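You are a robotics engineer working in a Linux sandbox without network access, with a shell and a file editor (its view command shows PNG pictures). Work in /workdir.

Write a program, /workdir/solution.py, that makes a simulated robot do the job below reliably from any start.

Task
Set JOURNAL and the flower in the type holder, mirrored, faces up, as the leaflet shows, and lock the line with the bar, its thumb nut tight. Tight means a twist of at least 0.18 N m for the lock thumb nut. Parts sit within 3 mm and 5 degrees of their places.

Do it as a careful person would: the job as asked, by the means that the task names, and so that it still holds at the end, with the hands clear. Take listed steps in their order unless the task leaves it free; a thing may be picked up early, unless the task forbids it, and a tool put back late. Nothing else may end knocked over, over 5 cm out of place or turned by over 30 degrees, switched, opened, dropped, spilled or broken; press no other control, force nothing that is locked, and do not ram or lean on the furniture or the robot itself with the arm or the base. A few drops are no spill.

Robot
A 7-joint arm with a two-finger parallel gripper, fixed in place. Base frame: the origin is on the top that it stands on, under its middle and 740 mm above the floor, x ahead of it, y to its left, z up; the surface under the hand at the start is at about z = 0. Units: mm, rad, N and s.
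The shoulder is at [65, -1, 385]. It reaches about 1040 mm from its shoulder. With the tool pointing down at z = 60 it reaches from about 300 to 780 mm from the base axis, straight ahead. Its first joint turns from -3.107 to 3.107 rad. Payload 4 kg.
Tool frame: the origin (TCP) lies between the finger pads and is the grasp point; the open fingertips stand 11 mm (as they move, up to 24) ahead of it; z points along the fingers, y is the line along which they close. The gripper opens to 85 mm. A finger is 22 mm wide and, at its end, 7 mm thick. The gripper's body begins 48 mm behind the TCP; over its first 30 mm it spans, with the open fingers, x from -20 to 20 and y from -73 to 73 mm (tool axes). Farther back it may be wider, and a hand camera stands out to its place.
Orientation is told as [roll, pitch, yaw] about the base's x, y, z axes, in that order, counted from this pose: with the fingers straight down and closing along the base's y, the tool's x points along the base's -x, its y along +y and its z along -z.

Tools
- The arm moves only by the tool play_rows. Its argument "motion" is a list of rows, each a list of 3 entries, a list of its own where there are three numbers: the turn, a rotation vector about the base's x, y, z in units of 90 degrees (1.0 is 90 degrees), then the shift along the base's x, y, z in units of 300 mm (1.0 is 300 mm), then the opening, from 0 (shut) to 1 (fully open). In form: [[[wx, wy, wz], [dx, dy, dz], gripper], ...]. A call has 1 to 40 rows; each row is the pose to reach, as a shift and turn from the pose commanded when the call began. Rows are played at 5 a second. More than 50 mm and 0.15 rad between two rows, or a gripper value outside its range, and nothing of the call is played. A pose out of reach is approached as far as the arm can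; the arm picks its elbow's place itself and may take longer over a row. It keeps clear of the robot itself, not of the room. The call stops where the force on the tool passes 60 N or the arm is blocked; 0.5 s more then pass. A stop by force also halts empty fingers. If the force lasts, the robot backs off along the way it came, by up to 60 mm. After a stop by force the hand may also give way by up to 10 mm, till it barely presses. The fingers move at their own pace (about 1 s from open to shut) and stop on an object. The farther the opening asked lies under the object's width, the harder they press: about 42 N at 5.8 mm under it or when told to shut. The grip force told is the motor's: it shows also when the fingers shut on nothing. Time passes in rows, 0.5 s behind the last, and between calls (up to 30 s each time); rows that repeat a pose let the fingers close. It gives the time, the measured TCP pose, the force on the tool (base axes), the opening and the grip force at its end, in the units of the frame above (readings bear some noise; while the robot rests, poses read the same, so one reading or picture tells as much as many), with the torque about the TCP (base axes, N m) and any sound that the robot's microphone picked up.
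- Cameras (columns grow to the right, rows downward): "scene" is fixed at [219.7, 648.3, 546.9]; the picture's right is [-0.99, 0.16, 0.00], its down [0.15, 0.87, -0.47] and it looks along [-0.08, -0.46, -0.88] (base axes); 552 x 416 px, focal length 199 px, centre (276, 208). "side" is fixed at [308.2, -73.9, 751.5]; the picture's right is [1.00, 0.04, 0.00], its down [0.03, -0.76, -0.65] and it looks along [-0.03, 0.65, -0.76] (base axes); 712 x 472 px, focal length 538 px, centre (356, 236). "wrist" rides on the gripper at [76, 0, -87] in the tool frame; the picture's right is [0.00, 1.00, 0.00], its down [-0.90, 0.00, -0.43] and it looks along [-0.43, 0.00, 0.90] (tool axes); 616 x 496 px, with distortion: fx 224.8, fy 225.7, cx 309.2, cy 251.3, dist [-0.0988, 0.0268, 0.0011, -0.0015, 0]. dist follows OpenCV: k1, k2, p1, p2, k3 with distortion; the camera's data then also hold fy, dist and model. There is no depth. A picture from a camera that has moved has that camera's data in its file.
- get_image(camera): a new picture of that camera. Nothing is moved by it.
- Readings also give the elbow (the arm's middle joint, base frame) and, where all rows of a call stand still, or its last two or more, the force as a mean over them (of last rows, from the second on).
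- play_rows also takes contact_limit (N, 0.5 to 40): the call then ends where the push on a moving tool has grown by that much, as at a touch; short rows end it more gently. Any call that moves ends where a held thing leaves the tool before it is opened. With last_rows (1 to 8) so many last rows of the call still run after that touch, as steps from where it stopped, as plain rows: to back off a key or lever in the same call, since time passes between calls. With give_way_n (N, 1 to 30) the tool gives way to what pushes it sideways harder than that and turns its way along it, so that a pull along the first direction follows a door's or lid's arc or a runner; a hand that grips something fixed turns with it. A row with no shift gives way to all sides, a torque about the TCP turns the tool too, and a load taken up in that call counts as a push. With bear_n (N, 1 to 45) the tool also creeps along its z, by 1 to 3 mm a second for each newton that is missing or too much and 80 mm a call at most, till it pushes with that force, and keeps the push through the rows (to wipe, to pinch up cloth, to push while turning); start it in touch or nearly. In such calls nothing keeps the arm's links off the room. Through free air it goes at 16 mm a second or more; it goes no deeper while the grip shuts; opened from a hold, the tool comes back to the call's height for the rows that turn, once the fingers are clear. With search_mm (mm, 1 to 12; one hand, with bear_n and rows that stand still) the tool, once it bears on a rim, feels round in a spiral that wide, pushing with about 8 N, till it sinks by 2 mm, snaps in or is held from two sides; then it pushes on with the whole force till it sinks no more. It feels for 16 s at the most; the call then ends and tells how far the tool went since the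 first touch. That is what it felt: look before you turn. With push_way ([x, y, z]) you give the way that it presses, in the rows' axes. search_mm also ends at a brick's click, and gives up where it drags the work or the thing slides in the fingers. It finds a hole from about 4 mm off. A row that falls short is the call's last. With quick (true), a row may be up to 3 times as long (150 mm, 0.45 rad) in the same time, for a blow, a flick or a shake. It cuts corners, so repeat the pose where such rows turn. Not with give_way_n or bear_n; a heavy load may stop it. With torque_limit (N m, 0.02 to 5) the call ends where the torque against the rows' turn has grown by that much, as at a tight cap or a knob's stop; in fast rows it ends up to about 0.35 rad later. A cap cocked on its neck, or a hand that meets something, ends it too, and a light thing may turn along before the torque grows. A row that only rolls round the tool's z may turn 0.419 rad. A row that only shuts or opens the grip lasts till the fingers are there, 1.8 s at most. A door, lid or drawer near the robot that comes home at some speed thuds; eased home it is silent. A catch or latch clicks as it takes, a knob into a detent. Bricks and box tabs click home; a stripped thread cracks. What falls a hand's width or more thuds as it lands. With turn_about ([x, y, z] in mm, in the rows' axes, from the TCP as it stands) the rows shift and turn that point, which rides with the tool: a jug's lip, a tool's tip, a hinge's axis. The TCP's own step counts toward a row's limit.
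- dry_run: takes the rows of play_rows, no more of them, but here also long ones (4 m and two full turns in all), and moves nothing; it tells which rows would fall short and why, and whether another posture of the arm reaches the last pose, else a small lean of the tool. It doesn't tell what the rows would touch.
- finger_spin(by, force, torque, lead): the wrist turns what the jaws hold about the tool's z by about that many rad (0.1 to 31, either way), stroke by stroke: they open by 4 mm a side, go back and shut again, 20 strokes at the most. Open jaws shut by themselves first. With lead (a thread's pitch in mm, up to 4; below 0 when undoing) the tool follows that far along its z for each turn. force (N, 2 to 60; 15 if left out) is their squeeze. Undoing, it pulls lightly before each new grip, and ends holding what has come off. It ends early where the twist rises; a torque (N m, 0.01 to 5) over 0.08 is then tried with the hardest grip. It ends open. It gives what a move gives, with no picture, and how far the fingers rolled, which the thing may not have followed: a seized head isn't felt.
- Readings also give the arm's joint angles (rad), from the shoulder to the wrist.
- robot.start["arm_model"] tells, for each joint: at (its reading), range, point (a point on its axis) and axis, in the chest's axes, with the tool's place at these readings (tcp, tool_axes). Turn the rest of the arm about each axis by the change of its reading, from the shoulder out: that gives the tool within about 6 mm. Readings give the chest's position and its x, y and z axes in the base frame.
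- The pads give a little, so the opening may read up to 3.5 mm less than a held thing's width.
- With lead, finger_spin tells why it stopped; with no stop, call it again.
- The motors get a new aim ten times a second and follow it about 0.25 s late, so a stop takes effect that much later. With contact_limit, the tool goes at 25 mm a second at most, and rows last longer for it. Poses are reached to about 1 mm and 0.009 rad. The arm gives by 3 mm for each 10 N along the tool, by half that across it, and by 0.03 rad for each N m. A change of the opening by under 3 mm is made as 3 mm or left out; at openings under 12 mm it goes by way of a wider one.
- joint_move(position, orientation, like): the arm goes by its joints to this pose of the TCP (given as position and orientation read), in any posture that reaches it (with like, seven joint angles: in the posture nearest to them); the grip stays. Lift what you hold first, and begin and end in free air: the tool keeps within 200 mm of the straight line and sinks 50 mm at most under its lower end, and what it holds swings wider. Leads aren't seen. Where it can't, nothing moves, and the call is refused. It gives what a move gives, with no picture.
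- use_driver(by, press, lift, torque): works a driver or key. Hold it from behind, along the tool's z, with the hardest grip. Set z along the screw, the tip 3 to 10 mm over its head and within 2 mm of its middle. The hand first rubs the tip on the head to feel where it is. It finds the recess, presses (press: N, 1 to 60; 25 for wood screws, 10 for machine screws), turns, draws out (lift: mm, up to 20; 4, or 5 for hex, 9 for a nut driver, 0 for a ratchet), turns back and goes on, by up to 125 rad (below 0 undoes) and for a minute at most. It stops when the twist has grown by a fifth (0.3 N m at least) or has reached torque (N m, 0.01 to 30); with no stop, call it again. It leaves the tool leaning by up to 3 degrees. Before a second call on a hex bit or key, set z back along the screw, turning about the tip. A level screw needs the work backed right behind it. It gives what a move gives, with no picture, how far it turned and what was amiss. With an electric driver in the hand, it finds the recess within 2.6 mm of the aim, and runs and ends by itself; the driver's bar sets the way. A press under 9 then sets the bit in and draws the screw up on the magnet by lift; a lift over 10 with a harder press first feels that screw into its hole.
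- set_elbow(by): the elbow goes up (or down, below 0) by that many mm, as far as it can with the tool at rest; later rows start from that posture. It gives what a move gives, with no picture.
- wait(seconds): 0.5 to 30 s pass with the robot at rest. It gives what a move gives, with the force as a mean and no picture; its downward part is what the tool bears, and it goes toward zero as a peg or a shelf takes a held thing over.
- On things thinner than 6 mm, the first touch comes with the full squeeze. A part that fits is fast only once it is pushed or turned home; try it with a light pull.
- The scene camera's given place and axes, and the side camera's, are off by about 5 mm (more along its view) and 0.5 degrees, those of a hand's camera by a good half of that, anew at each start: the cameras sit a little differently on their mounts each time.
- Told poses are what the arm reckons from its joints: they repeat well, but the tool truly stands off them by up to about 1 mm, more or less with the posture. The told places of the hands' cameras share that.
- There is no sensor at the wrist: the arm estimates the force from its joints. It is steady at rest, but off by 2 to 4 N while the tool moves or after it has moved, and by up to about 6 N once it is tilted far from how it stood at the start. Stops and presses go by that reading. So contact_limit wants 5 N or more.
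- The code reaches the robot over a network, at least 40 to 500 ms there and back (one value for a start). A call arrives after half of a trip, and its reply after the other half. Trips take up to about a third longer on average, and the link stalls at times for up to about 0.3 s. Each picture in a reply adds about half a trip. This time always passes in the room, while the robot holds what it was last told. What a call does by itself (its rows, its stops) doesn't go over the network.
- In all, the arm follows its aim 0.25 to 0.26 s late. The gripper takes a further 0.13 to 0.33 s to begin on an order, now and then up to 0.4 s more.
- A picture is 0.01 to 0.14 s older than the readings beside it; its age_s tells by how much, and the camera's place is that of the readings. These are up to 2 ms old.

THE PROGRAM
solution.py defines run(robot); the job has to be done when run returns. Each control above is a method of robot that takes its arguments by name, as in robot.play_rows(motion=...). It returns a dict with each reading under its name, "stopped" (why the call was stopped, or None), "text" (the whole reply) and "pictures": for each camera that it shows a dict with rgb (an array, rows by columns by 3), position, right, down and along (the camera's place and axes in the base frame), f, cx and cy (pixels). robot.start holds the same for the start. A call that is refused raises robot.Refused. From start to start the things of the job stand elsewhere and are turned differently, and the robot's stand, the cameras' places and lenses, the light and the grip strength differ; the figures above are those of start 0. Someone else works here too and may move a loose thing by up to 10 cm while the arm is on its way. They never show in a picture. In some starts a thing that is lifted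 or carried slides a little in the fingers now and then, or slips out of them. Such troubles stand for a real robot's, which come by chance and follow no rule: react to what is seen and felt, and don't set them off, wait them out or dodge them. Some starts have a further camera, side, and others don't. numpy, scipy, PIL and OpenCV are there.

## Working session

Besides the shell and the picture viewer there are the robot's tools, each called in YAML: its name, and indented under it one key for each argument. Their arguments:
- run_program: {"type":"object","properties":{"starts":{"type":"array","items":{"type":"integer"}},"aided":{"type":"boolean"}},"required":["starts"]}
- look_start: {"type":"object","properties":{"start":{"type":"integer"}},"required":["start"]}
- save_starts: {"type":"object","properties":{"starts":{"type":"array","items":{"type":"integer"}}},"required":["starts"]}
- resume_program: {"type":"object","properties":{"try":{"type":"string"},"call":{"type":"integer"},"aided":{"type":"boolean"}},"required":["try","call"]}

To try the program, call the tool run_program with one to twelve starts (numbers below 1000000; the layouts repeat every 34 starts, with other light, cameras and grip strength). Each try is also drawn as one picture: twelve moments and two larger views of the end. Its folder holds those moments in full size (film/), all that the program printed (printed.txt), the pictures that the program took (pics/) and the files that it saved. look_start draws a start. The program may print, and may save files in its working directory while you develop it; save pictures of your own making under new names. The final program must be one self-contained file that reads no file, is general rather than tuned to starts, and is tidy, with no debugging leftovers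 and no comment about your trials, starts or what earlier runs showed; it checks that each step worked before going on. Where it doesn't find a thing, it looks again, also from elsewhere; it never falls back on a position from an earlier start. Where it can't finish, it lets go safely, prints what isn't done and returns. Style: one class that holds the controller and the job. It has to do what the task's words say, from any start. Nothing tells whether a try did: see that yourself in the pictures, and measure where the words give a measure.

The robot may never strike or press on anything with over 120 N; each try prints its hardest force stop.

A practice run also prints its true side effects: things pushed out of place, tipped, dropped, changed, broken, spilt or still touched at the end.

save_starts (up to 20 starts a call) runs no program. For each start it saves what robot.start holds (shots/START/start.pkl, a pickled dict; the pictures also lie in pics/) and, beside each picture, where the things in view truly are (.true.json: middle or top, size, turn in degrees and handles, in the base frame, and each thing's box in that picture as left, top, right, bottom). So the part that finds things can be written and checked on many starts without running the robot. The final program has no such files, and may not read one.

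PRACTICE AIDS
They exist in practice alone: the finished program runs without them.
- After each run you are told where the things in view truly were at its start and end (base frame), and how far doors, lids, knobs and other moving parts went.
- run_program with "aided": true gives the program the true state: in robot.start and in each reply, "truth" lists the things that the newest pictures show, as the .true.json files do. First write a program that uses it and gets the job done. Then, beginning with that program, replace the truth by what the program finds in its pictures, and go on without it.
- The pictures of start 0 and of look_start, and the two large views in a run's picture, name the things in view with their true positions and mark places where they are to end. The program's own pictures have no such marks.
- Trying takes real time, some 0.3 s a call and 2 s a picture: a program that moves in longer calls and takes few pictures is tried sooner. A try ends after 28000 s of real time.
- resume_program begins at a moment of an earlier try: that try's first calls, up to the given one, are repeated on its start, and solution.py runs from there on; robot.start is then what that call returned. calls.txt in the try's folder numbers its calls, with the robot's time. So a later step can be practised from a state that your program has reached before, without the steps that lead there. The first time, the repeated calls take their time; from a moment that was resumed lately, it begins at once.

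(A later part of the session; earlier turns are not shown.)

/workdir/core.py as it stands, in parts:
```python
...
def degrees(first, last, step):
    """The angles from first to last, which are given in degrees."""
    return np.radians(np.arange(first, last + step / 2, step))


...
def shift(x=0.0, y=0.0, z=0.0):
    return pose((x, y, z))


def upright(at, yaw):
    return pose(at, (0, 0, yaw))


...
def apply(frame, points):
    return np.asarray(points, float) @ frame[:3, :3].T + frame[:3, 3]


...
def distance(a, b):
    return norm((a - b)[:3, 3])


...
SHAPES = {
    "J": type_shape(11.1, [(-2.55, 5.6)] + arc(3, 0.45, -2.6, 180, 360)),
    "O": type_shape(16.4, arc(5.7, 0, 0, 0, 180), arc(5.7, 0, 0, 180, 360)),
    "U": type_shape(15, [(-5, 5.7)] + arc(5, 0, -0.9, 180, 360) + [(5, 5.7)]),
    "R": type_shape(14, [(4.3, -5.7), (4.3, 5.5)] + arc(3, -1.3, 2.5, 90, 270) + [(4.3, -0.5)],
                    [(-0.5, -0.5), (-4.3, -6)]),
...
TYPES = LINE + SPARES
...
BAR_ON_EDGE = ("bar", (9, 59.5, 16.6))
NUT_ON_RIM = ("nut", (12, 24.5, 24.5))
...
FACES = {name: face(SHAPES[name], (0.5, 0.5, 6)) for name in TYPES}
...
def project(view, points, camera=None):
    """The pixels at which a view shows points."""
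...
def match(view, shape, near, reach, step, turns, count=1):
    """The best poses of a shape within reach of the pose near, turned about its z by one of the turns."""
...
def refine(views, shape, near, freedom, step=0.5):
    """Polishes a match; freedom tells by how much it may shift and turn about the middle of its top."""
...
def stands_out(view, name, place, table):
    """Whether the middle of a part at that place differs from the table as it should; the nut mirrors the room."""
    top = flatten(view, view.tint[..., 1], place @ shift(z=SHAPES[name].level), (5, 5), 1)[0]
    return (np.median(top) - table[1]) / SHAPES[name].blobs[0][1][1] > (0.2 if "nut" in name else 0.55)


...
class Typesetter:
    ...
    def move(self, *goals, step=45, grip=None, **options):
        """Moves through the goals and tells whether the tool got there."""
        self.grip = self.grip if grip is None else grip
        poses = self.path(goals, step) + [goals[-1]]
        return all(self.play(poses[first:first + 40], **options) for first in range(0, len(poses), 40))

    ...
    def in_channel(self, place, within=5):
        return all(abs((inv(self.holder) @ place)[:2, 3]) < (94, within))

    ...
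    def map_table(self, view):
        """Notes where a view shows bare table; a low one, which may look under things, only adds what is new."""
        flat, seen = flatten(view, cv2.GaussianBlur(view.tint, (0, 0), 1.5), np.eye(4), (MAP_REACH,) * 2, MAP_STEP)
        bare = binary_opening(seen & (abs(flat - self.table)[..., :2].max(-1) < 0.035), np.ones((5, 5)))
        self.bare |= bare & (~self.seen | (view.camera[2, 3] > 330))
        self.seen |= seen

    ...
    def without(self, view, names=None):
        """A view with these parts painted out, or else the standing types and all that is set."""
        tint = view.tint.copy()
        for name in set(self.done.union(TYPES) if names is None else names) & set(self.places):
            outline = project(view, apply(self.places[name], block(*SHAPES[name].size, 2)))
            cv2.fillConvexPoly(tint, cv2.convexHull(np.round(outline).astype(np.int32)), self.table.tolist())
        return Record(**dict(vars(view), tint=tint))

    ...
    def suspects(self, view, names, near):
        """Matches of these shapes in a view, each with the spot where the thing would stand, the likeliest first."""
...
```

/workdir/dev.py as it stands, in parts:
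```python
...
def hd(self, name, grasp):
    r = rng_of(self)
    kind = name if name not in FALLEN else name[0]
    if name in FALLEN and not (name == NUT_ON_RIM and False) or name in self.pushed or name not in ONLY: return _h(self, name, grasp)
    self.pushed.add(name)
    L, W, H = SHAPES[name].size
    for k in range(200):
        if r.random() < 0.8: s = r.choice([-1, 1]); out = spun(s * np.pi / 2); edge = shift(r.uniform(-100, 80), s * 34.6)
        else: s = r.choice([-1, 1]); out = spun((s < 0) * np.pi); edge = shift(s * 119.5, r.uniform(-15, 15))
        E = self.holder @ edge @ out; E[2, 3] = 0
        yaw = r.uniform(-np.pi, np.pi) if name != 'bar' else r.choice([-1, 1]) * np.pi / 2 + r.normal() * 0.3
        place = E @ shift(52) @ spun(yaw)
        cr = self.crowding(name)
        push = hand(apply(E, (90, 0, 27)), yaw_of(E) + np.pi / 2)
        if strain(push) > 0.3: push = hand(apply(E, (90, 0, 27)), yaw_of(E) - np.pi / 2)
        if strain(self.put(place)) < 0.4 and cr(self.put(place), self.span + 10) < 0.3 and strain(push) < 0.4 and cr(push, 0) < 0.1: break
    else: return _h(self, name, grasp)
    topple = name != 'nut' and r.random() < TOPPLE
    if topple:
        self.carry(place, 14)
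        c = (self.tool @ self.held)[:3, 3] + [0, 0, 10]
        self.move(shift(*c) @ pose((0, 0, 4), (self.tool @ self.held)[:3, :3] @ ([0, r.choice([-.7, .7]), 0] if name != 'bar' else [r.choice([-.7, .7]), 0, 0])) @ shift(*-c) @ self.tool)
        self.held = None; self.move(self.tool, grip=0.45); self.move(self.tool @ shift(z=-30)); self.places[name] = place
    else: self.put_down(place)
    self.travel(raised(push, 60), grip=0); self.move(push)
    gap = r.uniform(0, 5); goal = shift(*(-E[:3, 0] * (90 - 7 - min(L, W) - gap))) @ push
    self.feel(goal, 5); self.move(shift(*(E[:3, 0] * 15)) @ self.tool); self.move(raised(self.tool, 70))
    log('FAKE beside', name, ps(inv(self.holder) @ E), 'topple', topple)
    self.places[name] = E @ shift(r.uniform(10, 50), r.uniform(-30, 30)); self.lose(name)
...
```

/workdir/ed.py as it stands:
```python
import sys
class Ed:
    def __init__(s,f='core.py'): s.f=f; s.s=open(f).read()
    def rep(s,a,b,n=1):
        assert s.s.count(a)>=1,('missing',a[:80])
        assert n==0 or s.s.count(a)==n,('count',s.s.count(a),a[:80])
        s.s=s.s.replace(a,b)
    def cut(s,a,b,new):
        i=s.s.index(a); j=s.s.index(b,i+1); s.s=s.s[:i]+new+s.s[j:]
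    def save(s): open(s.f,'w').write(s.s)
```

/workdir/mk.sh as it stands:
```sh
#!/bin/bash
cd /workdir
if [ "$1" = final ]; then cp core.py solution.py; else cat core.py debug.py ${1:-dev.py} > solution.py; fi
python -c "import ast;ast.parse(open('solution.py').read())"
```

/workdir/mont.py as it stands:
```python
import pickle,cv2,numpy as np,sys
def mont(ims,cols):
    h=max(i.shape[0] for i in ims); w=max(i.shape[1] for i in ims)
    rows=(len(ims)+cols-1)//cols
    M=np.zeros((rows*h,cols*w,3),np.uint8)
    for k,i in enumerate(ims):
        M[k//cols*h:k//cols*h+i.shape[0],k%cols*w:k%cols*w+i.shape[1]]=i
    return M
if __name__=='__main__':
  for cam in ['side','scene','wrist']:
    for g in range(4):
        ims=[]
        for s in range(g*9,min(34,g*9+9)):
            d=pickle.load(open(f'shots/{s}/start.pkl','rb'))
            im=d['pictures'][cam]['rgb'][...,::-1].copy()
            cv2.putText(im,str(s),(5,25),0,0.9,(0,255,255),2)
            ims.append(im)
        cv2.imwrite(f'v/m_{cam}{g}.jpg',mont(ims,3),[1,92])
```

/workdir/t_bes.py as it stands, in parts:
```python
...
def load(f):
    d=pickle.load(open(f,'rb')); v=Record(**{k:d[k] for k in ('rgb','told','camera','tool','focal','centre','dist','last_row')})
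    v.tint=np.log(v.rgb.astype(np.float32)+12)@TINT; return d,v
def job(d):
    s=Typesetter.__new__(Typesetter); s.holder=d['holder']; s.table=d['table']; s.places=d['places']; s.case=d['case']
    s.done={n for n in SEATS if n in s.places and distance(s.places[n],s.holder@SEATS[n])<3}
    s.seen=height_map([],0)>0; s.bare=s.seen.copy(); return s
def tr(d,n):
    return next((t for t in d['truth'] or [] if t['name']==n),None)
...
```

View /workdir/v/a.png

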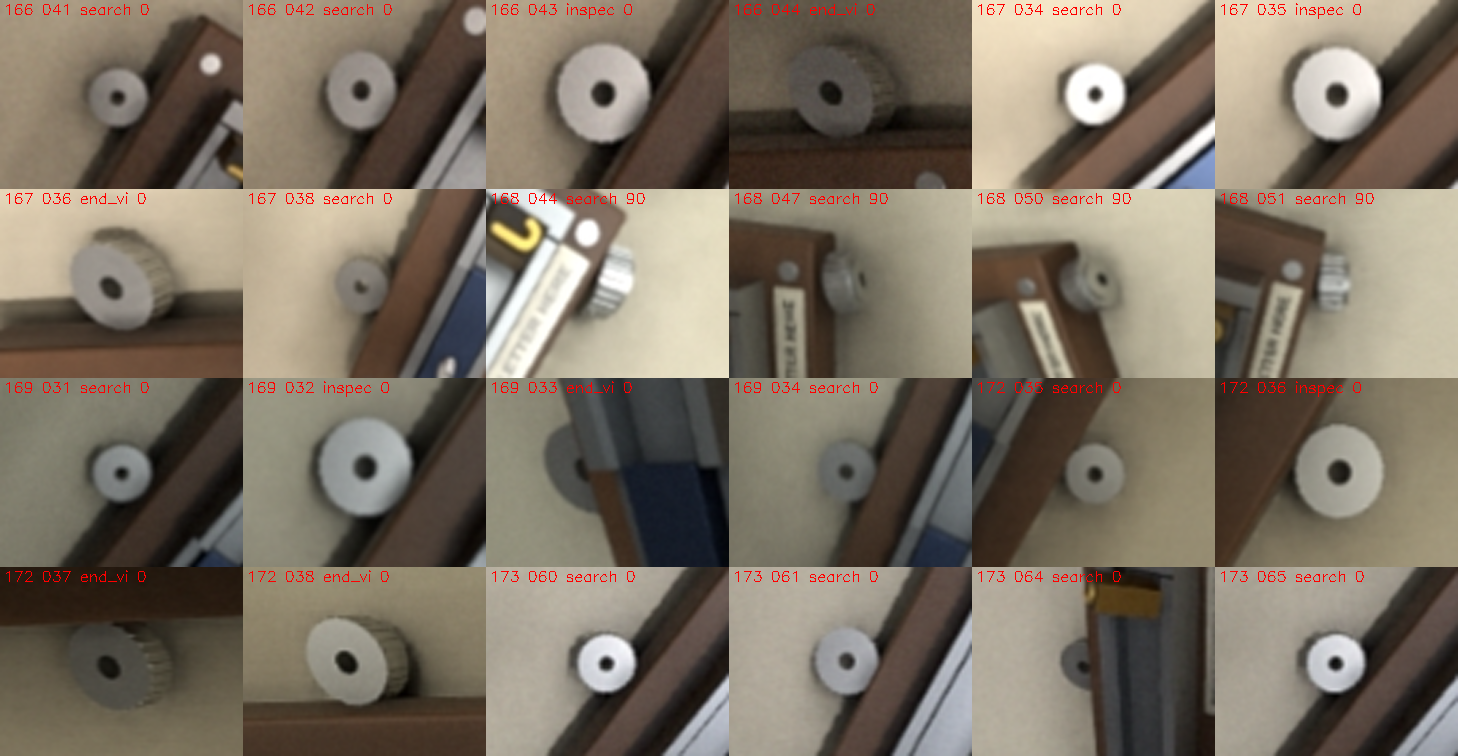

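```bash
cd /workdir && cat > t_bes2.py <<'E'
from t_bes import *
def cool(view, table, a=0.03, b=0.05, dil=0):
    red = cv2.GaussianBlur(view.tint[..., 0], (0, 0), 0.8)
    if dil: red = maximum_filter(red, dil)
    warm = np.clip((red - table[0] - a) / b, 0, 1)[..., None]
    return Record(**dict(vars(view), tint=np.float32(view.tint + warm * (table - view.tint))))
if __name__=='__main__':
  ims=[]
  for st in (166,167,168,169,171,172,173):
    fs=sorted(glob.glob(f'runs/048_start{st}/v*.pkl')); c=0
    for f in fs:
        d,v=load(f); t=tr(d,'lock thumb nut')
        if not t or d['holder'] is None or d['who'] not in('search','inspect','sight'): continue
        p=apply(inv(d['holder']),t['centre'])
        if abs(p[1])>55 or abs(p[0])>140 or p[2]>20: continue
        u,w=project(v,np.array(t['centre'],float))
        if not(50<u<566 and 40<w<260) or c>5: continue
        c+=1; s=job(d); name='nut' if t['tilt']!=90 else NUT_ON_RIM
        near=shift(*t['centre'][:2]); out=[]
        for k,vv in enumerate((s.without(v),cool(s.without(v),s.table),cool(s.without(v),s.table,0.02,0.04,3),cool(s.without(v),s.table,0.06,0.05,3))):
            g=match(vv,SHAPES[name],near,6,1.5,[0] if name=='nut' else degrees(0,165,15))[0]; out.append(g.score)
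            if c==1:
                im=cv2.getRectSubPix(np.uint8(np.clip(128+(vv.tint-s.table)*np.float32(SHAPES[name].weights)*600,0,255))[...,::-1].copy(),(90,70),(u,w)); ims.append(cv2.resize(im,None,fx=2,fy=2))
        print(st,f[-7:-4],d['who'],t['tilt'],np.array(out),stands_out(v,name,g.pose,s.table))
  cv2.imwrite('v/a.png',mont(ims,8))
E
python t_bes2.py
```

```text
166 041 search 0 [0.63 0.84 0.89 0.84] True
166 042 search 0 [0.63 0.88 0.9  0.89] True
166 043 inspect 0 [0.64 0.86 0.9  0.86] True
166 048 search 0 [0.24 0.39 0.42 0.39] True
166 049 search 0 [0.63 0.83 0.89 0.84] True
166 050 search 0 [0.59 0.8  0.86 0.81] True
167 034 search 0 [0.64 0.87 0.89 0.87] True
167 035 inspect 0 [0.61 0.85 0.88 0.84] True
167 038 search 0 [0.52 0.86 0.86 0.86] True
167 039 search 0 [0.54 0.9  0.89 0.9 ] True
167 041 search 0 [0.26 0.67 0.65 0.67] True
167 044 search 0 [0.64 0.86 0.88 0.86] True
168 044 search 90 [0.5  0.66 0.71 0.67] True
168 047 search 90 [0.47 0.64 0.63 0.64] True
168 050 search 90 [0.57 0.51 0.55 0.52] False
168 051 search 90 [0.52 0.84 0.88 0.86] True
168 052 search 90 [0.49 0.64 0.63 0.62] True
168 056 search 90 [0.5  0.63 0.69 0.62] False
169 031 search 0 [0.6  0.85 0.89 0.86] True
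169 032 inspect 0 [0.64 0.87 0.9  0.87] True
169 034 search 0 [0.59 0.92 0.92 0.93] True
169 035 search 0 [0.52 0.88 0.86 0.88] True
169 038 search 0 [0.61 0.87 0.9  0.87] True
169 039 search 0 [0.55 0.79 0.83 0.82] True
171 033 search 0 [0.7  0.94 0.95 0.95] True
171 034 inspect 0 [0.69 0.93 0.93 0.93] True
171 037 sight 0 [0.61 0.84 0.84 0.84] True
171 038 search 0 [0.76 0.94 0.94 0.94] True
171 039 inspect 0 [0.69 0.93 0.93 0.93] True
171 042 sight 0 [0.63 0.85 0.84 0.85] True
172 035 search 0 [0.63 0.92 0.92 0.92] True
172 036 inspect 0 [0.64 0.91 0.92 0.92] True
172 039 search 0 [0.59 0.89 0.86 0.88] True
172 040 search 0 [0.64 0.89 0.9  0.9 ] True
172 043 search 0 [0.63 0.92 0.93 0.93] True
172 044 search 0 [0.5  0.82 0.79 0.8 ] True
173 060 search 0 [0.56 0.81 0.86 0.8 ] True
173 061 search 0 [0.61 0.89 0.91 0.9 ] True
173 064 search 0 [0.03 0.06 0.09 0.08] True
173 065 search 0 [0.57 0.81 0.86 0.81] True
173 067 search 0 [0.17 0.24 0.27 0.26] True
173 071 search 0 [0.63 0.85 0.88 0.86] True
```

View /workdir/v/a.png

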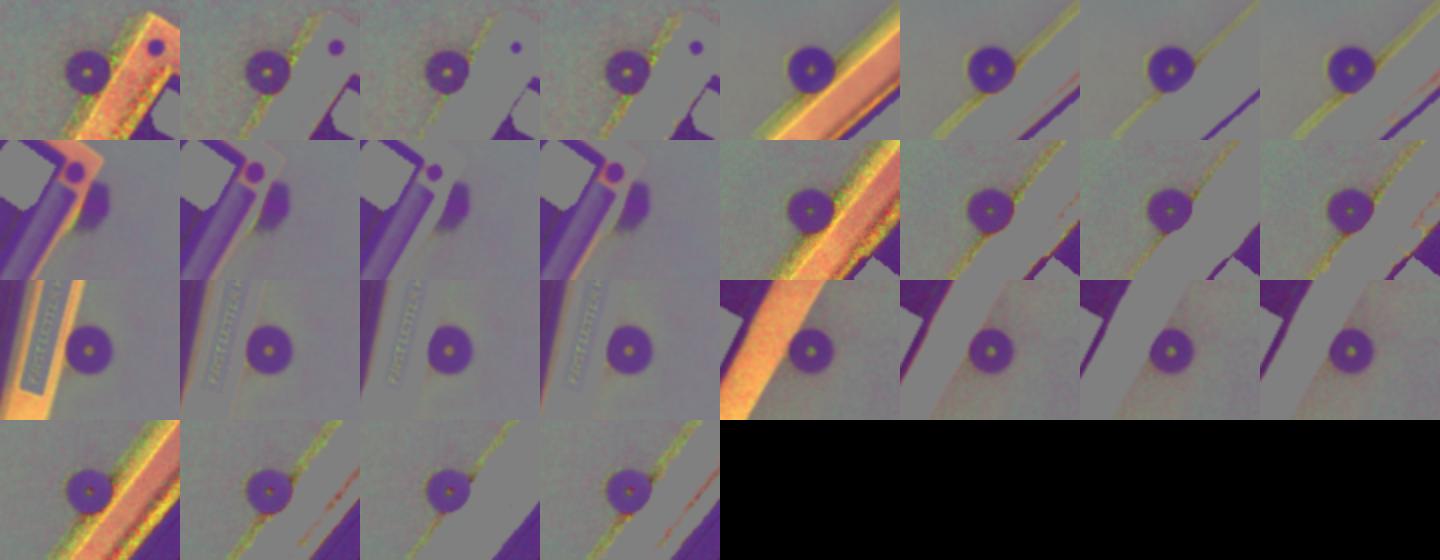

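```bash
cd /workdir && ls -d runs/*/ | while read d; do n=$(ls $d | grep -c '^v.*pkl'); [ $n -gt 0 ] && echo ${d:5:3}; done | uniq -c | tr '\n' ' '; cat > t_bes3.py <<'E'
from t_bes import *
from multiprocessing import Pool
def cool(view, table, a=0.05):
    warm = maximum_filter(cv2.GaussianBlur(view.tint[..., 0], (0, 0), 0.8), 3) > table[0] + a
    return Record(**dict(vars(view), tint=np.where(warm[..., None], np.float32(table), view.tint)))
def one(f):
    try: d,v=load(f)
    except Exception: return []
    if not d.get('truth') or d['holder'] is None or d.get('table') is None or d.get('who') not in('search','inspect','sight'): return []
    s=job(d); R=[]
    for kind,tn in (('nut','lock thumb nut'),('bar','lock bar')):
        t=tr(d,tn)
        if not t or t['centre'][2]>40 and t['tilt']==0 and kind in s.done: continue
        u,w=project(v,np.array(t['centre'],float))
        if not(50<u<566 and 40<w<250) or distance(v.camera,shift(*t['centre']))>330: continue
        flat=t['tilt']<20 or t['tilt']>160
        name=kind if flat else NUT_ON_RIM if kind=='nut' else BAR_ON_EDGE
        near=upright((*t['centre'][:2],t['foot_top_z'][0]),0); out=[]
        for vv in (s.without(v),cool(s.without(v),s.table)):
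            g=match(vv,SHAPES[name],near,6,1.5,[0] if name=='nut' else degrees(0,345,15))[0]
            g=refine([vv],SHAPES[name],g.pose,(3,3,0,0,0,.3*(name!='nut')),.8)
            out+=[g.score,norm((g.pose-near)[:2,3])]
        R.append((f[5:],d['who'],kind,flat,t['foot_top_z'][0],*out))
    return R
if __name__=='__main__':
    fs=[f for r in sys.argv[1:] for f in sorted(glob.glob(f'runs/{r}*/v*.pkl'))]
    cv2.setNumThreads(1)
    R=sum(Pool(2).map(one,fs,20),[]); pickle.dump(R,open('bes.pkl','wb'))
    for kind in('nut','bar'):
      for flat in(True,False):
        for up in (False,True):
          A=np.array([r[5:] for r in R if r[2]==kind and r[3]==flat and (r[4]>10)==up])
          if len(A): print(kind,'flat' if flat else 'edge','high' if up else 'low',len(A),'score',np.percentile(A[:,0],[2,10,50]),np.percentile(A[:,2],[2,10,50]),'err',np.percentile(A[:,1],[50,90]),np.percentile(A[:,3],[50,90]))
    for r in sorted(R,key=lambda r:r[7]-r[5])[:12]: print(r[:5],np.array(r[5:]))
E
time python t_bes3.py 035 043 045 048 022 020
```

```text
      2 011      12 013       2 014       6 015       4 016       3 017       6 018       2 019      12 020       4 021       2 022       2 023      12 024       4 025       1 026       3 027       4 031      12 034       6 035       6 037      11 038       8 043       1 045       1 046       1 047       8 048 nut flat low 372 score [0.4  0.56 0.9 ] [0.64 0.83 0.91] err [1.03 1.84] [1.07 1.78]
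nut edge low 77 score [0.32 0.45 0.66] [0.56 0.6  0.77] err [5.93 8.3 ] [4.75 8.21]
bar flat low 305 score [0.85 0.89 0.95] [0.85 0.89 0.96] err [0.92 1.93] [0.91 1.88]
bar flat high 65 score [0.24 0.33 0.41] [0.14 0.15 0.27] err [7.26 8.99] [8.47 9.12]
bar edge low 12 score [0.92 0.92 0.94] [0.92 0.94 0.96] err [1.73 1.93] [1.73 1.93]
('048_start168/v048.pkl', 'search', 'bar', True, 40.0) [0.5  7.31 0.14 4.24]
('048_start173/v086.pkl', 'search', 'bar', True, 40.0) [0.5  6.1  0.14 6.2 ]
('048_start173/v085.pkl', 'search', 'bar', True, 40.0) [0.51 6.78 0.17 8.49]
('048_start172/v030.pkl', 'search', 'bar', True, 40.0) [0.48 4.89 0.16 6.2 ]
('048_start173/v067.pkl', 'search', 'bar', True, 40.0) [0.51 6.49 0.21 6.71]
('048_start168/v043.pkl', 'sight', 'bar', True, 40.0) [0.47 5.14 0.18 8.5 ]
('043_start164/v102.pkl', 'search', 'bar', True, 40.0) [0.5  3.58 0.25 6.65]
('048_start172/v036.pkl', 'inspect', 'bar', True, 40.0) [0.39 6.79 0.15 6.17]
('043_start164/v109.pkl', 'search', 'bar', True, 40.0) [0.49 4.87 0.26 6.38]
('048_start172/v062.pkl', 'inspect', 'bar', True, 40.0) [0.39 6.66 0.15 6.43]
('048_start172/v073.pkl', 'inspect', 'bar', True, 40.0) [0.38 6.65 0.15 6.36]
('048_start168/v070.pkl', 'search', 'bar', True, 40.0) [0.36 4.91 0.13 6.7 ]
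real	3m6.316s
user	6m1.118s
sys	0m5.724s
```

```bash
cd /workdir && cat > t_bes4.py <<'E'
from t_bes3 import *
def one(f):
    try: d,v=load(f)
    except Exception: return []
    if not d.get('truth') or d['holder'] is None or d.get('table') is None or d.get('who')!='search': return []
    s=job(d); s.map_table(v); R=[]
    near=v.camera@shift(z=250)
    for kind,tn in (('nut','lock thumb nut'),('bar','lock bar')):
        if kind in s.done or kind=='nut' and 'bar' not in s.done: continue
        t=tr(d,tn)
        for k,vv in enumerate((v,cool(v,s.table))):
            for g in s.suspects(vv,[kind,NUT_ON_RIM if kind=='nut' else BAR_ON_EDGE],near):
                ok=bool(t) and norm(g.spot[:2,3]-t['centre'][:2])<18
                R.append((f[5:],kind,k,g.name==kind,ok,round(float(g.score),2),np.round(apply(inv(s.holder),g.spot[:3,3]))))
    return R
if __name__=='__main__':
    fs=[f for r in sys.argv[1:] for f in sorted(glob.glob(f'runs/{r}*/v*.pkl'))]
    cv2.setNumThreads(1)
    R=sum(Pool(2).map(one,fs[::2],10),[]); pickle.dump(R,open('bes4.pkl','wb'))
    for kind in('nut','bar'):
      for flat in (True,False):
        for k in(0,1):
          for ok in(True,False):
            A=[r[5] for r in R if r[1:5]==(kind,k,flat,ok)]
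            print(kind,'flat' if flat else 'edge','cool' if k else 'orig',ok,len(A),np.percentile(A,[10,50,90,100]) if A else '')
    for r in sorted([r for r in R if r[2] and not r[4]],key=lambda r:-r[5])[:25]: print(r)
E
time python t_bes4.py 043 048
```

```text
nut flat orig True 24 [0.61 0.65 0.95 0.96]
nut flat orig False 0 
nut flat cool True 49 [0.74 0.88 0.93 0.96]
nut flat cool False 8 [0.61 0.65 0.75 0.76]
nut edge orig True 18 [0.62 0.76 0.92 0.95]
nut edge orig False 26 [0.61 0.65 0.73 0.81]
nut edge cool True 48 [0.72 0.85 0.91 0.95]
nut edge cool False 92 [0.63 0.69 0.77 0.88]
bar flat orig True 30 [0.69 0.88 0.94 0.94]
bar flat orig False 21 [0.67 0.72 0.74 0.75]
bar flat cool True 30 [0.69 0.88 0.94 0.95]
bar flat cool False 20 [0.67 0.72 0.74 0.75]
bar edge orig True 32 [0.71 0.91 0.96 0.98]
bar edge orig False 22 [0.67 0.69 0.74 0.75]
bar edge cool True 32 [0.71 0.91 0.96 0.98]
bar edge cool False 21 [0.67 0.71 0.74 0.75]
('048_start169/v046.pkl', 'nut', 1, False, np.False_, 0.88, array([-48.,  32.,  28.]))
('048_start169/v056.pkl', 'nut', 1, False, np.False_, 0.87, array([-16.,  43.,  -0.]))
('048_start166/v065.pkl', 'nut', 1, False, np.False_, 0.85, array([50., 34., 28.]))
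('048_start167/v065.pkl', 'nut', 1, False, np.False_, 0.83, array([-53.,  43.,   0.]))
('048_start169/v058.pkl', 'nut', 1, False, np.False_, 0.82, array([-47.,  30.,  28.]))
('048_start166/v071.pkl', 'nut', 1, False, np.False_, 0.81, array([50., 31., 28.]))
('048_start166/v077.pkl', 'nut', 1, False, np.False_, 0.81, array([52., 32., 28.]))
('048_start167/v075.pkl', 'nut', 1, False, np.False_, 0.81, array([-387.,  182.,    0.]))
('048_start167/v049.pkl', 'nut', 1, False, np.False_, 0.78, array([-24.,  -1.,  40.]))
('048_start166/v063.pkl', 'nut', 1, False, np.False_, 0.77, array([100.,  -8.,  28.]))
('048_start167/v071.pkl', 'nut', 1, False, np.False_, 0.77, array([-115.,  238.,    0.]))
('048_start166/v077.pkl', 'nut', 1, True, np.False_, 0.76, array([60., 35., 28.]))
('048_start168/v078.pkl', 'nut', 1, False, np.False_, 0.76, array([-72., 220.,   0.]))
('048_start171/v033.pkl', 'nut', 1, False, np.False_, 0.76, array([-131.,  220.,    0.]))
('048_start171/v043.pkl', 'nut', 1, False, np.False_, 0.76, array([-133.,  219.,    0.]))
('043_start157/v092.pkl', 'nut', 1, False, np.False_, 0.75, array([-122.,  141.,    0.]))
('043_start164/v044.pkl', 'bar', 1, False, np.False_, 0.75, array([-382.,  201.,    0.]))
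('043_start164/v044.pkl', 'bar', 1, True, np.False_, 0.75, array([-391.,  204.,    0.]))
('048_start167/v041.pkl', 'nut', 1, False, np.False_, 0.75, array([-378.,  175.,    0.]))
('048_start168/v044.pkl', 'nut', 1, False, np.False_, 0.75, array([-79., 211.,   0.]))
('048_start172/v050.pkl', 'nut', 1, False, np.False_, 0.75, array([-19., 125.,   0.]))
('048_start172/v056.pkl', 'nut', 1, False, np.False_, 0.75, array([-21., 125.,   0.]))
('043_start157/v086.pkl', 'bar', 1, True, np.False_, 0.74, array([-307.,  210.,    0.]))
('043_start157/v098.pkl', 'nut', 1, False, np.False_, 0.74, array([-394.,  180.,    0.]))
('043_start161/v077.pkl', 'bar', 1, True, np.False_, 0.74, array([-304.,  210.,    0.]))
real	2m27.087s
user	4m5.092s
sys	0m41.735s
```

```bash
cd /workdir && python - <<'E'
from ed import Ed
e=Ed()
e.rep('''def stands_out(view, name, place, table):''','''def without_wood(view, table):
    """A view with all that is redder than the table painted out; beside wood the nut is too faint to be matched."""
    wood = maximum_filter(cv2.GaussianBlur(view.tint[..., 0], (0, 0), 0.8), 3) > table[0] + 0.05
    return Record(**dict(vars(view), tint=np.where(wood[..., None], np.float32(table), view.tint)))


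def stands_out(view, name, place, table):''')
e.rep('''    def without(self, view, names=None):
        """A view with these parts painted out, or else the standing types and all that is set."""
        tint = view.tint.copy()
        for name in set(self.done.union(TYPES) if names is None else names) & set(self.places):
''','''    def without(self, view, names):
        """A view with these parts painted out."""
        tint = view.tint.copy()
        for name in names & set(self.places):
''')
e.rep('''    def look_for_case(self):''','''    def cleared(self, view, name):
        """A view in which to look for a stray part: without the standing types and all that is set."""
        view = self.without(view, self.done.union(TYPES))
        return without_wood(view, self.table) if name == "nut" else view

    def look_for_case(self):''')
e.rep("view, found = self.without(view), []","view, found = self.cleared(view, names[0]), []")
e.rep("plain = self.without(above)","plain = self.cleared(above, names[0])")
e.rep("[self.without(view) for view in views], []","[self.cleared(view, names[0]) for view in views], []")
e.rep('''        shape = (FACES if name in TYPES and self.in_channel(near) else SHAPES)[name]
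''','''        view = without_wood(view, self.table) if name == "nut" else view
        shape = (FACES if name in TYPES and self.in_channel(near) else SHAPES)[name]
''')
e.save()
E
sed -i 's/s.without(v)/s.without(v,s.done.union(TYPES))/g' t_bes2.py t_bes3.py
python - <<'E'
from ed import Ed
e=Ed('dev_beside.py')
e.rep("self.move(self.tool, grip=0.45)","self.move(self.tool, grip=min(1, (self.span + 18) / 85))")
e.save()
E
(echo "ONLY=['bar','nut']; PUSH=['nut']; SEED=2; FLIP=0.4; TOPPLE=0.5"; sed 's/name not in ONLY: return _h/name not in PUSH: return _h/; s/topple = name != .nut. and /topple = /' dev_beside.py) > dev.py; ./mk.sh
```

```text
(no output)
```

run_program:
  starts: [166,167,168,169,170,172,173,174,175,176]
  aided: true

```text
start 166: the program ran to its end; ended at 492 s after 165 calls; force stops 0; side effects: none; picture: runs/049_start166/film.png
truly, at the start (base frame, mm): letter j type middle [709.0, 204.0, 17.0], turned -4.0 degrees; letter o type middle [659.0, 160.0, 17.0], turned -4.0 degrees; letter u type middle [610.0, 116.0, 17.0], turned -4.0 degrees; letter r type middle [705.0, 157.0, 17.0], turned -4.0 degrees; letter n type middle [613.0, 164.0, 17.0], turned -4.0 degrees; letter a type middle [571.0, 215.0, 17.0], turned -4.0 degrees; letter l type middle [568.0, 167.0, 17.0], turned -4.0 degrees; flower type middle [656.0, 112.0, 17.0], turned -4.0 degrees; lock bar middle [227.0, 408.0, 5.0], turned 116.0 degrees; lock thumb nut middle [264.0, 300.0, 6.0], turned 84.0 degrees; letter t type middle [564.0, 119.0, 17.0], turned -4.0 degrees; type case middle [636.0, 162.0, 6.0], turned -4.0 degrees; letter d type middle [617.0, 212.0, 17.0], turned -4.0 degrees; letter e type middle [663.0, 208.0, 17.0], turned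 -4.0 degrees
truly, at the end (base frame, mm): letter j type middle [709.0, 204.0, 17.0], turned -4.0 degrees; letter o type middle [659.0, 160.0, 17.0], turned -4.0 degrees; letter u type middle [610.0, 116.0, 17.0], turned -4.0 degrees; letter r type middle [705.0, 157.0, 17.0], turned -4.0 degrees; letter n type middle [613.0, 164.0, 17.0], turned -4.0 degrees; letter a type middle [571.0, 215.0, 17.0], turned -4.0 degrees; letter l type middle [568.0, 167.0, 17.0], turned -4.0 degrees; flower type middle [656.0, 112.0, 17.0], turned -4.0 degrees; lock bar middle [334.0, 206.0, 44.0], turned 0.0 degrees; lock thumb nut middle [325.0, 206.0, 55.0], turned -51.0 degrees; letter t type middle [564.0, 119.0, 17.0], turned -4.0 degrees; letter d type middle [617.0, 212.0, 17.0], turned -4.0 degrees; leaflet middle [505.0, 504.0, 133.0], turned -6.0 degrees; type case middle [636.0, 162.0, 6.0], turned -4.0 degrees; letter e type middle [663.0, 208.0, 17.0], turned -4.0 degrees; foil proof board middle [40.0, 436.0, 2.0], turned 6.0 degrees

start 167: the program ran to its end; ended at 617 s after 227 calls; force stops 0; side effects: none; picture: runs/049_start167/film.png
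truly, at the start (base frame, mm): letter j type middle [684.0, 262.0, 17.0], turned 6.0 degrees; letter o type middle [643.0, 210.0, 17.0], turned 6.0 degrees; letter u type middle [602.0, 157.0, 17.0], turned 6.0 degrees; letter r type middle [689.0, 214.0, 17.0], turned 6.0 degrees; letter n type middle [598.0, 205.0, 17.0], turned 6.0 degrees; letter a type middle [547.0, 248.0, 17.0], turned 6.0 degrees; letter l type middle [552.0, 200.0, 17.0], turned 6.0 degrees; flower type middle [648.0, 162.0, 17.0], turned 6.0 degrees; lock bar middle [240.0, 256.0, 5.0], turned -67.0 degrees; lock thumb nut middle [189.0, 143.0, 6.0], turned 103.0 degrees; leaflet middle [362.0, 480.0, 133.0], turned 5.0 degrees; foil proof board middle [-10.0, 386.0, 2.0], turned 6.0 degrees
truly, at the end (base frame, mm): letter j type middle [684.0, 262.0, 17.0], turned 6.0 degrees; letter o type middle [643.0, 210.0, 17.0], turned 6.0 degrees; letter u type middle [602.0, 157.0, 17.0], turned 6.0 degrees; letter r type middle [689.0, 214.0, 17.0], turned 6.0 degrees; letter n type middle [598.0, 205.0, 17.0], turned 6.0 degrees; letter a type middle [547.0, 248.0, 17.0], turned 6.0 degrees; letter l type middle [552.0, 200.0, 17.0], turned 6.0 degrees; flower type middle [648.0, 162.0, 17.0], turned 6.0 degrees; lock bar middle [285.0, 156.0, 44.0], turned 0.0 degrees; lock thumb nut middle [275.0, 156.0, 55.0], turned -21.0 degrees; letter t type middle [557.0, 153.0, 17.0], turned 6.0 degrees; leaflet middle [362.0, 480.0, 133.0], turned 5.0 degrees; letter d type middle [593.0, 253.0, 17.0], turned 6.0 degrees; type case middle [620.0, 207.0, 6.0], turned 6.0 degrees; foil proof board middle [-10.0, 386.0, 2.0], turned 6.0 degrees; letter e type middle [639.0, 257.0, 17.0], turned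 6.0 degrees

start 168: the program ran to its end; ended at 341 s after 242 calls; force stops 0; side effects: hw lock nut on the floor; picture: runs/049_start168/film.png
truly, at the start (base frame, mm): letter j type middle [799.0, 190.0, 17.0], turned -32.0 degrees; letter o type middle [735.0, 174.0, 17.0], turned -32.0 degrees; letter u type middle [670.0, 158.0, 17.0], turned -32.0 degrees; letter r type middle [774.0, 149.0, 17.0], turned -32.0 degrees; letter n type middle [696.0, 198.0, 17.0], turned -32.0 degrees; letter a type middle [683.0, 263.0, 17.0], turned -32.0 degrees; letter l type middle [657.0, 223.0, 17.0], turned -32.0 degrees; flower type middle [709.0, 133.0, 17.0], turned -32.0 degrees; lock bar middle [309.0, 341.0, 5.0], turned -60.0 degrees; lock thumb nut middle [315.0, 133.0, 6.0], turned -39.0 degrees; foil proof board middle [90.0, 436.0, 2.0], turned 6.0 degrees; leaflet middle [505.0, 501.0, 133.0], turned 2.0 degrees
truly, at the end (base frame, mm): letter j type middle [799.0, 190.0, 17.0], turned -32.0 degrees; letter o type middle [735.0, 174.0, 17.0], turned -32.0 degrees; letter u type middle [670.0, 158.0, 17.0], turned -32.0 degrees; letter r type middle [774.0, 149.0, 17.0], turned -32.0 degrees; letter n type middle [696.0, 198.0, 17.0], turned -32.0 degrees; letter a type middle [683.0, 263.0, 17.0], turned -32.0 degrees; letter l type middle [657.0, 223.0, 17.0], turned -32.0 degrees; flower type middle [709.0, 133.0, 17.0], turned -32.0 degrees; lock bar middle [385.0, 206.0, 45.0], turned 0.0 degrees; lock thumb nut middle [1756.0, 282.0, -727.0], turned 174.0 degrees; letter t type middle [631.0, 182.0, 17.0], turned -32.0 degrees; letter d type middle [722.0, 239.0, 17.0], turned -32.0 degrees; type case middle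 [715.0, 186.0, 6.0], turned -32.0 degrees; letter e type middle [760.0, 214.0, 17.0], turned -32.0 degrees; leaflet middle [505.0, 501.0, 133.0], turned 2.0 degrees
Stopped: the nut was not found.
Not in place: nut.

start 169: the program ran to its end; ended at 513 s after 159 calls; force stops 0; side effects: none; picture: runs/049_start169/film.png
truly, at the start (base frame, mm): letter j type middle [304.0, -750.0, 17.0], turned -94.0 degrees; letter o type middle [259.0, -701.0, 17.0], turned -94.0 degrees; letter u type middle [214.0, -653.0, 17.0], turned -94.0 degrees; letter r type middle [256.0, -747.0, 17.0], turned -94.0 degrees; letter n type middle [262.0, -656.0, 17.0], turned -94.0 degrees; letter a type middle [312.0, -613.0, 17.0], turned -94.0 degrees; letter l type middle [265.0, -610.0, 17.0], turned -94.0 degrees; flower type middle [211.0, -698.0, 17.0], turned -94.0 degrees; lock bar middle [157.0, -212.0, 5.0], turned 139.0 degrees; lock thumb nut middle [394.0, -344.0, 6.0], turned 78.0 degrees; leaflet middle [568.0, -505.0, 133.0], turned -91.0 degrees; foil proof board middle [486.0, -40.0, 2.0], turned -84.0 degrees; letter t type middle [217.0, -607.0, 17.0], turned -94.0 degrees
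truly, at the end (base frame, mm): letter j type middle [304.0, -750.0, 17.0], turned -94.0 degrees; letter o type middle [259.0, -701.0, 17.0], turned -94.0 degrees; letter u type middle [214.0, -653.0, 17.0], turned -94.0 degrees; letter r type middle [256.0, -747.0, 17.0], turned -94.0 degrees; letter n type middle [262.0, -656.0, 17.0], turned -94.0 degrees; letter a type middle [312.0, -613.0, 17.0], turned -94.0 degrees; letter l type middle [265.0, -610.0, 17.0], turned -94.0 degrees; flower type middle [211.0, -698.0, 17.0], turned -94.0 degrees; lock bar middle [256.0, -335.0, 44.0], turned -90.0 degrees; lock thumb nut middle [256.0, -325.0, 55.0], turned 128.0 degrees; letter t type middle [217.0, -607.0, 17.0], turned -94.0 degrees; leaflet middle [568.0, -505.0, 133.0], turned -91.0 degrees; letter d type middle [310.0, -659.0, 17.0], turned -94.0 degrees; type case middle [260.0, -678.0, 6.0], turned -94.0 degrees; foil proof board middle [486.0, -40.0, 2.0], turned -84.0 degrees; letter e type middle [307.0, -704.0, 17.0], turned -94.0 degrees

start 170: the program ran to its end; ended at 580 s after 208 calls; force stops 0; side effects: none; picture: runs/049_start170/film.png
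truly, at the start (base frame, mm): letter j type middle [385.0, 717.0, 17.0], turned 30.0 degrees; letter o type middle [369.0, 653.0, 17.0], turned 30.0 degrees; letter u type middle [353.0, 588.0, 17.0], turned 30.0 degrees; letter r type middle [409.0, 676.0, 17.0], turned 30.0 degrees; letter n type middle [329.0, 630.0, 17.0], turned 30.0 degrees; letter a type middle [265.0, 649.0, 17.0], turned 30.0 degrees; letter l type middle [289.0, 607.0, 17.0], turned 30.0 degrees; flower type middle [393.0, 611.0, 17.0], turned 30.0 degrees; lock bar middle [142.0, 234.0, 5.0], turned 85.0 degrees; lock thumb nut middle [75.0, 278.0, 6.0], turned 124.0 degrees; leaflet middle [-15.0, 686.0, 133.0], turned 53.0 degrees; foil proof board middle [-315.0, 372.0, 2.0], turned 51.0 degrees
truly, at the end (base frame, mm): letter j type middle [385.0, 717.0, 17.0], turned 30.0 degrees; letter o type middle [369.0, 653.0, 17.0], turned 30.0 degrees; letter u type middle [353.0, 588.0, 17.0], turned 30.0 degrees; letter r type middle [409.0, 676.0, 17.0], turned 30.0 degrees; letter n type middle [329.0, 630.0, 17.0], turned 30.0 degrees; letter a type middle [265.0, 649.0, 17.0], turned 30.0 degrees; letter l type middle [289.0, 607.0, 17.0], turned 30.0 degrees; flower type middle [393.0, 611.0, 17.0], turned 30.0 degrees; lock bar middle [56.0, 418.0, 44.0], turned 45.0 degrees; lock thumb nut middle [49.0, 411.0, 55.0], turned -56.0 degrees; leaflet middle [-15.0, 686.0, 133.0], turned 53.0 degrees; letter t type middle [313.0, 565.0, 17.0], turned 30.0 degrees; letter d type middle [305.0, 672.0, 17.0], turned 30.0 degrees; foil proof board middle [-315.0, 372.0, 2.0], turned 51.0 degrees; type case middle [349.0, 641.0, 6.0], turned 30.0 degrees

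start 172: the program ran to its end; ended at 741 s after 293 calls; force stops 0; side effects: none; picture: runs/049_start172/film.png
truly, at the start (base frame, mm): letter j type middle [767.0, 202.0, 17.0], turned -15.0 degrees; letter o type middle [710.0, 168.0, 17.0], turned -15.0 degrees; letter u type middle [653.0, 133.0, 17.0], turned -15.0 degrees; letter r type middle [755.0, 156.0, 17.0], turned -15.0 degrees; letter n type middle [666.0, 180.0, 17.0], turned -15.0 degrees; letter a type middle [634.0, 238.0, 17.0], turned -15.0 degrees; letter l type middle [621.0, 192.0, 17.0], turned -15.0 degrees; flower type middle [698.0, 122.0, 17.0], turned -15.0 degrees; lock bar middle [225.0, 294.0, 5.0], turned -67.0 degrees; lock thumb nut middle [253.0, 37.0, 6.0], turned 86.0 degrees; letter t type middle [609.0, 145.0, 17.0], turned -15.0 degrees; letter d type middle [678.0, 226.0, 17.0], turned -15.0 degrees; type case middle [688.0, 174.0, 6.0], turned -15.0 degrees
truly, at the end (base frame, mm): letter j type middle [767.0, 202.0, 17.0], turned -15.0 degrees; letter o type middle [710.0, 168.0, 17.0], turned -15.0 degrees; letter u type middle [653.0, 133.0, 17.0], turned -15.0 degrees; letter r type middle [755.0, 156.0, 17.0], turned -15.0 degrees; letter n type middle [666.0, 180.0, 17.0], turned -15.0 degrees; letter a type middle [634.0, 238.0, 17.0], turned -15.0 degrees; letter l type middle [621.0, 192.0, 17.0], turned -15.0 degrees; flower type middle [698.0, 122.0, 17.0], turned -15.0 degrees; lock bar middle [335.0, 256.0, 44.0], turned 0.0 degrees; lock thumb nut middle [325.0, 256.0, 55.0], turned -162.0 degrees; leaflet middle [499.0, 485.0, 133.0], turned 10.0 degrees; letter t type middle [609.0, 145.0, 17.0], turned -15.0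 degrees; letter d type middle [678.0, 226.0, 17.0], turned -15.0 degrees; foil proof board middle [40.0, 486.0, 2.0], turned 6.0 degrees; type case middle [688.0, 174.0, 6.0], turned -15.0 degrees; letter e type middle [723.0, 214.0, 17.0], turned -15.0 degrees

start 173: the program ran to its end; ended at 471 s after 177 calls; force stops 0; side effects: none; picture: runs/049_start173/film.png
truly, at the start (base frame, mm): letter j type middle [816.0, 293.0, 17.0], turned -7.0 degrees; letter o type middle [764.0, 251.0, 17.0], turned -7.0 degrees; letter u type middle [712.0, 209.0, 17.0], turned -7.0 degrees; letter r type middle [810.0, 245.0, 17.0], turned -7.0 degrees; letter n type middle [718.0, 257.0, 17.0], turned -7.0 degrees; letter a type middle [679.0, 311.0, 17.0], turned -7.0 degrees; letter l type middle [673.0, 263.0, 17.0], turned -7.0 degrees; flower type middle [758.0, 204.0, 17.0], turned -7.0 degrees; lock bar middle [460.0, 86.0, 5.0], turned 35.0 degrees; lock thumb nut middle [519.0, 321.0, 6.0], turned -157.0 degrees; leaflet middle [466.0, 537.0, 133.0], turned 3.0 degrees; foil proof board middle [140.0, 486.0, 2.0], turned 6.0 degrees
truly, at the end (base frame, mm): letter j type middle [816.0, 293.0, 17.0], turned -7.0 degrees; letter o type middle [764.0, 251.0, 17.0], turned -7.0 degrees; letter u type middle [712.0, 209.0, 17.0], turned -7.0 degrees; letter r type middle [810.0, 245.0, 17.0], turned -7.0 degrees; letter n type middle [718.0, 257.0, 17.0], turned -7.0 degrees; letter a type middle [679.0, 311.0, 17.0], turned -7.0 degrees; letter l type middle [673.0, 263.0, 17.0], turned -7.0 degrees; flower type middle [758.0, 204.0, 17.0], turned -7.0 degrees; lock bar middle [435.0, 256.0, 44.0], turned 0.0 degrees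; lock thumb nut middle [425.0, 256.0, 55.0], turned 153.0 degrees; leaflet middle [466.0, 537.0, 133.0], turned 3.0 degrees; letter t type middle [667.0, 215.0, 17.0], turned -7.0 degrees; letter d type middle [724.0, 305.0, 17.0], turned -7.0 degrees; type case middle [741.0, 254.0, 6.0], turned -7.0 degrees; letter e type middle [770.0, 299.0, 17.0], turned -7.0 degrees; foil proof board middle [140.0, 486.0, 2.0], turned 6.0 degrees

start 174: the program ran to its end; ended at 694 s after 245 calls; force stops 0; side effects: none; picture: runs/049_start174/film.png
truly, at the start (base frame, mm): letter j type middle [711.0, 194.0, 17.0], turned -29.0 degrees; letter o type middle [648.0, 175.0, 17.0], turned -29.0 degrees; letter u type middle [584.0, 156.0, 17.0], turned -29.0 degrees; letter r type middle [688.0, 152.0, 17.0], turned -29.0 degrees; letter n type middle [608.0, 197.0, 17.0], turned -29.0 degrees; letter a type middle [591.0, 262.0, 17.0], turned -29.0 degrees; letter l type middle [568.0, 220.0, 17.0], turned -29.0 degrees; flower type middle [624.0, 133.0, 17.0], turned -29.0 degrees; lock bar middle [355.0, 157.0, 5.0], turned -17.0 degrees; lock thumb nut middle [303.0, 360.0, 6.0], turned 114.0 degrees; letter t type middle [544.0, 178.0, 17.0], turned -29.0 degrees; letter d type middle [631.0, 239.0, 17.0], turned -29.0 degrees; type case middle [628.0, 186.0, 6.0], turned -29.0 degrees; letter e type middle [671.0, 217.0, 17.0], turned -29.0 degrees; leaflet middle [457.0, 599.0, 133.0], turned -1.0 degrees
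truly, at the end (base frame, mm): letter j type middle [711.0, 194.0, 17.0], turned -29.0 degrees; letter o type middle [648.0, 175.0, 17.0], turned -29.0 degrees; letter u type middle [584.0, 156.0, 17.0], turned -29.0 degrees; letter r type middle [688.0, 152.0, 17.0], turned -29.0 degrees; letter n type middle [608.0, 197.0, 17.0], turned -29.0 degrees; letter a type middle [591.0, 262.0, 17.0], turned -29.0 degrees; letter l type middle [568.0, 220.0, 17.0], turned -29.0 degrees; flower type middle [624.0, 133.0, 17.0], turned -29.0 degrees; lock bar middle [335.0, 256.0, 44.0], turned 0.0 degrees; lock thumb nut middle [325.0, 256.0, 55.0], turned -157.0 degrees; letter t type middle [544.0, 178.0, 17.0], turned -29.0 degrees; letter d type middle [631.0, 239.0, 17.0], turned -29.0 degrees; type case middle [628.0, 186.0, 6.0], turned -29.0 degrees; leaflet middle [457.0, 599.0, 133.0], turned -1.0 degrees; letter e type middle [671.0, 217.0, 17.0], turned -29.0 degrees; foil proof board middle [40.0, 486.0, 2.0], turned 6.0 degrees

start 175: the program ran to its end; ended at 647 s after 258 calls; force stops 0; side effects: none; picture: runs/049_start175/film.png
truly, at the start (base frame, mm): letter j type middle [853.0, 189.0, 17.0], turned -29.0 degrees; letter o type middle [789.0, 169.0, 17.0], turned -29.0 degrees; letter u type middle [726.0, 149.0, 17.0], turned -29.0 degrees; letter r type middle [830.0, 147.0, 17.0], turned -29.0 degrees; letter n type middle [749.0, 191.0, 17.0], turned -29.0 degrees; letter a type middle [732.0, 256.0, 17.0], turned -29.0 degrees; letter l type middle [709.0, 214.0, 17.0], turned -29.0 degrees; flower type middle [766.0, 127.0, 17.0], turned -29.0 degrees; lock bar middle [239.0, 218.0, 5.0], turned -116.0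 degrees; lock thumb nut middle [426.0, 274.0, 6.0], turned -16.0 degrees; letter t type middle [686.0, 172.0, 17.0], turned -29.0 degrees
truly, at the end (base frame, mm): letter j type middle [853.0, 189.0, 17.0], turned -29.0 degrees; letter o type middle [789.0, 169.0, 17.0], turned -29.0 degrees; letter u type middle [726.0, 149.0, 17.0], turned -29.0 degrees; letter r type middle [830.0, 147.0, 17.0], turned -29.0 degrees; letter n type middle [749.0, 191.0, 17.0], turned -29.0 degrees; letter a type middle [732.0, 256.0, 17.0], turned -29.0 degrees; letter l type middle [709.0, 214.0, 17.0], turned -29.0 degrees; flower type middle [766.0, 127.0, 17.0], turned -29.0 degrees; lock bar middle [434.0, 206.0, 44.0], turned 0.0 degrees; lock thumb nut middle [425.0, 206.0, 55.0], turned -85.0 degrees; leaflet middle [541.0, 475.0, 133.0], turned -14.0 degrees; letter t type middle [686.0, 172.0, 17.0], turned -29.0 degrees; letter d type middle [772.0, 233.0, 17.0], turned -29.0 degrees; type case middle [769.0, 180.0, 6.0], turned -29.0 degrees; foil proof board middle [140.0, 436.0, 2.0], turned 6.0 degrees; letter e type middle [813.0, 211.0, 17.0], turned -29.0 degrees

start 176: the program ran to its end; ended at 661 s after 224 calls; force stops 0; side effects: none; picture: runs/049_start176/film.png
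truly, at the start (base frame, mm): letter j type middle [749.0, 214.0, 17.0], turned -17.0 degrees; letter o type middle [691.0, 182.0, 17.0], turned -17.0 degrees; letter u type middle [633.0, 150.0, 17.0], turned -17.0 degrees; letter r type middle [735.0, 169.0, 17.0], turned -17.0 degrees; letter n type middle [647.0, 196.0, 17.0], turned -17.0 degrees; letter a type middle [617.0, 256.0, 17.0], turned -17.0 degrees; letter l type middle [603.0, 210.0, 17.0], turned -17.0 degrees; flower type middle [677.0, 136.0, 17.0], turned -17.0 degrees; lock bar middle [376.0, 394.0, 5.0], turned 135.0 degrees; lock thumb nut middle [171.0, 206.0, 6.0], turned -169.0 degrees; letter t type middle [589.0, 164.0, 17.0], turned -17.0 degrees; type case middle [669.0, 189.0, 6.0], turned -17.0 degrees; letter d type middle [661.0, 242.0, 17.0], turned -17.0 degrees; letter e type middle [705.0, 228.0, 17.0], turned -17.0 degrees
truly, at the end (base frame, mm): letter j type middle [749.0, 214.0, 17.0], turned -17.0 degrees; letter o type middle [691.0, 182.0, 17.0], turned -17.0 degrees; letter u type middle [633.0, 150.0, 17.0], turned -17.0 degrees; letter r type middle [735.0, 169.0, 17.0], turned -17.0 degrees; letter n type middle [647.0, 196.0, 17.0], turned -17.0 degrees; letter a type middle [617.0, 256.0, 17.0], turned -17.0 degrees; letter l type middle [603.0, 210.0, 17.0], turned -17.0 degrees; flower type middle [677.0, 136.0, 17.0], turned -17.0 degrees; lock bar middle [335.0, 206.0, 44.0], turned 0.0 degrees; lock thumb nut middle [325.0, 206.0, 55.0], turned 161.0 degrees; letter t type middle [589.0, 164.0, 17.0], turned -17.0 degrees; leaflet middle [400.0, 547.0, 133.0], turned -3.0 degrees; letter d type middle [661.0, 242.0, 17.0], turned -17.0 degrees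; type case middle [669.0, 189.0, 6.0], turned -17.0 degrees; foil proof board middle [40.0, 436.0, 2.0], turned 6.0 degrees; letter e type middle [705.0, 228.0, 17.0], turned -17.0 degrees
```

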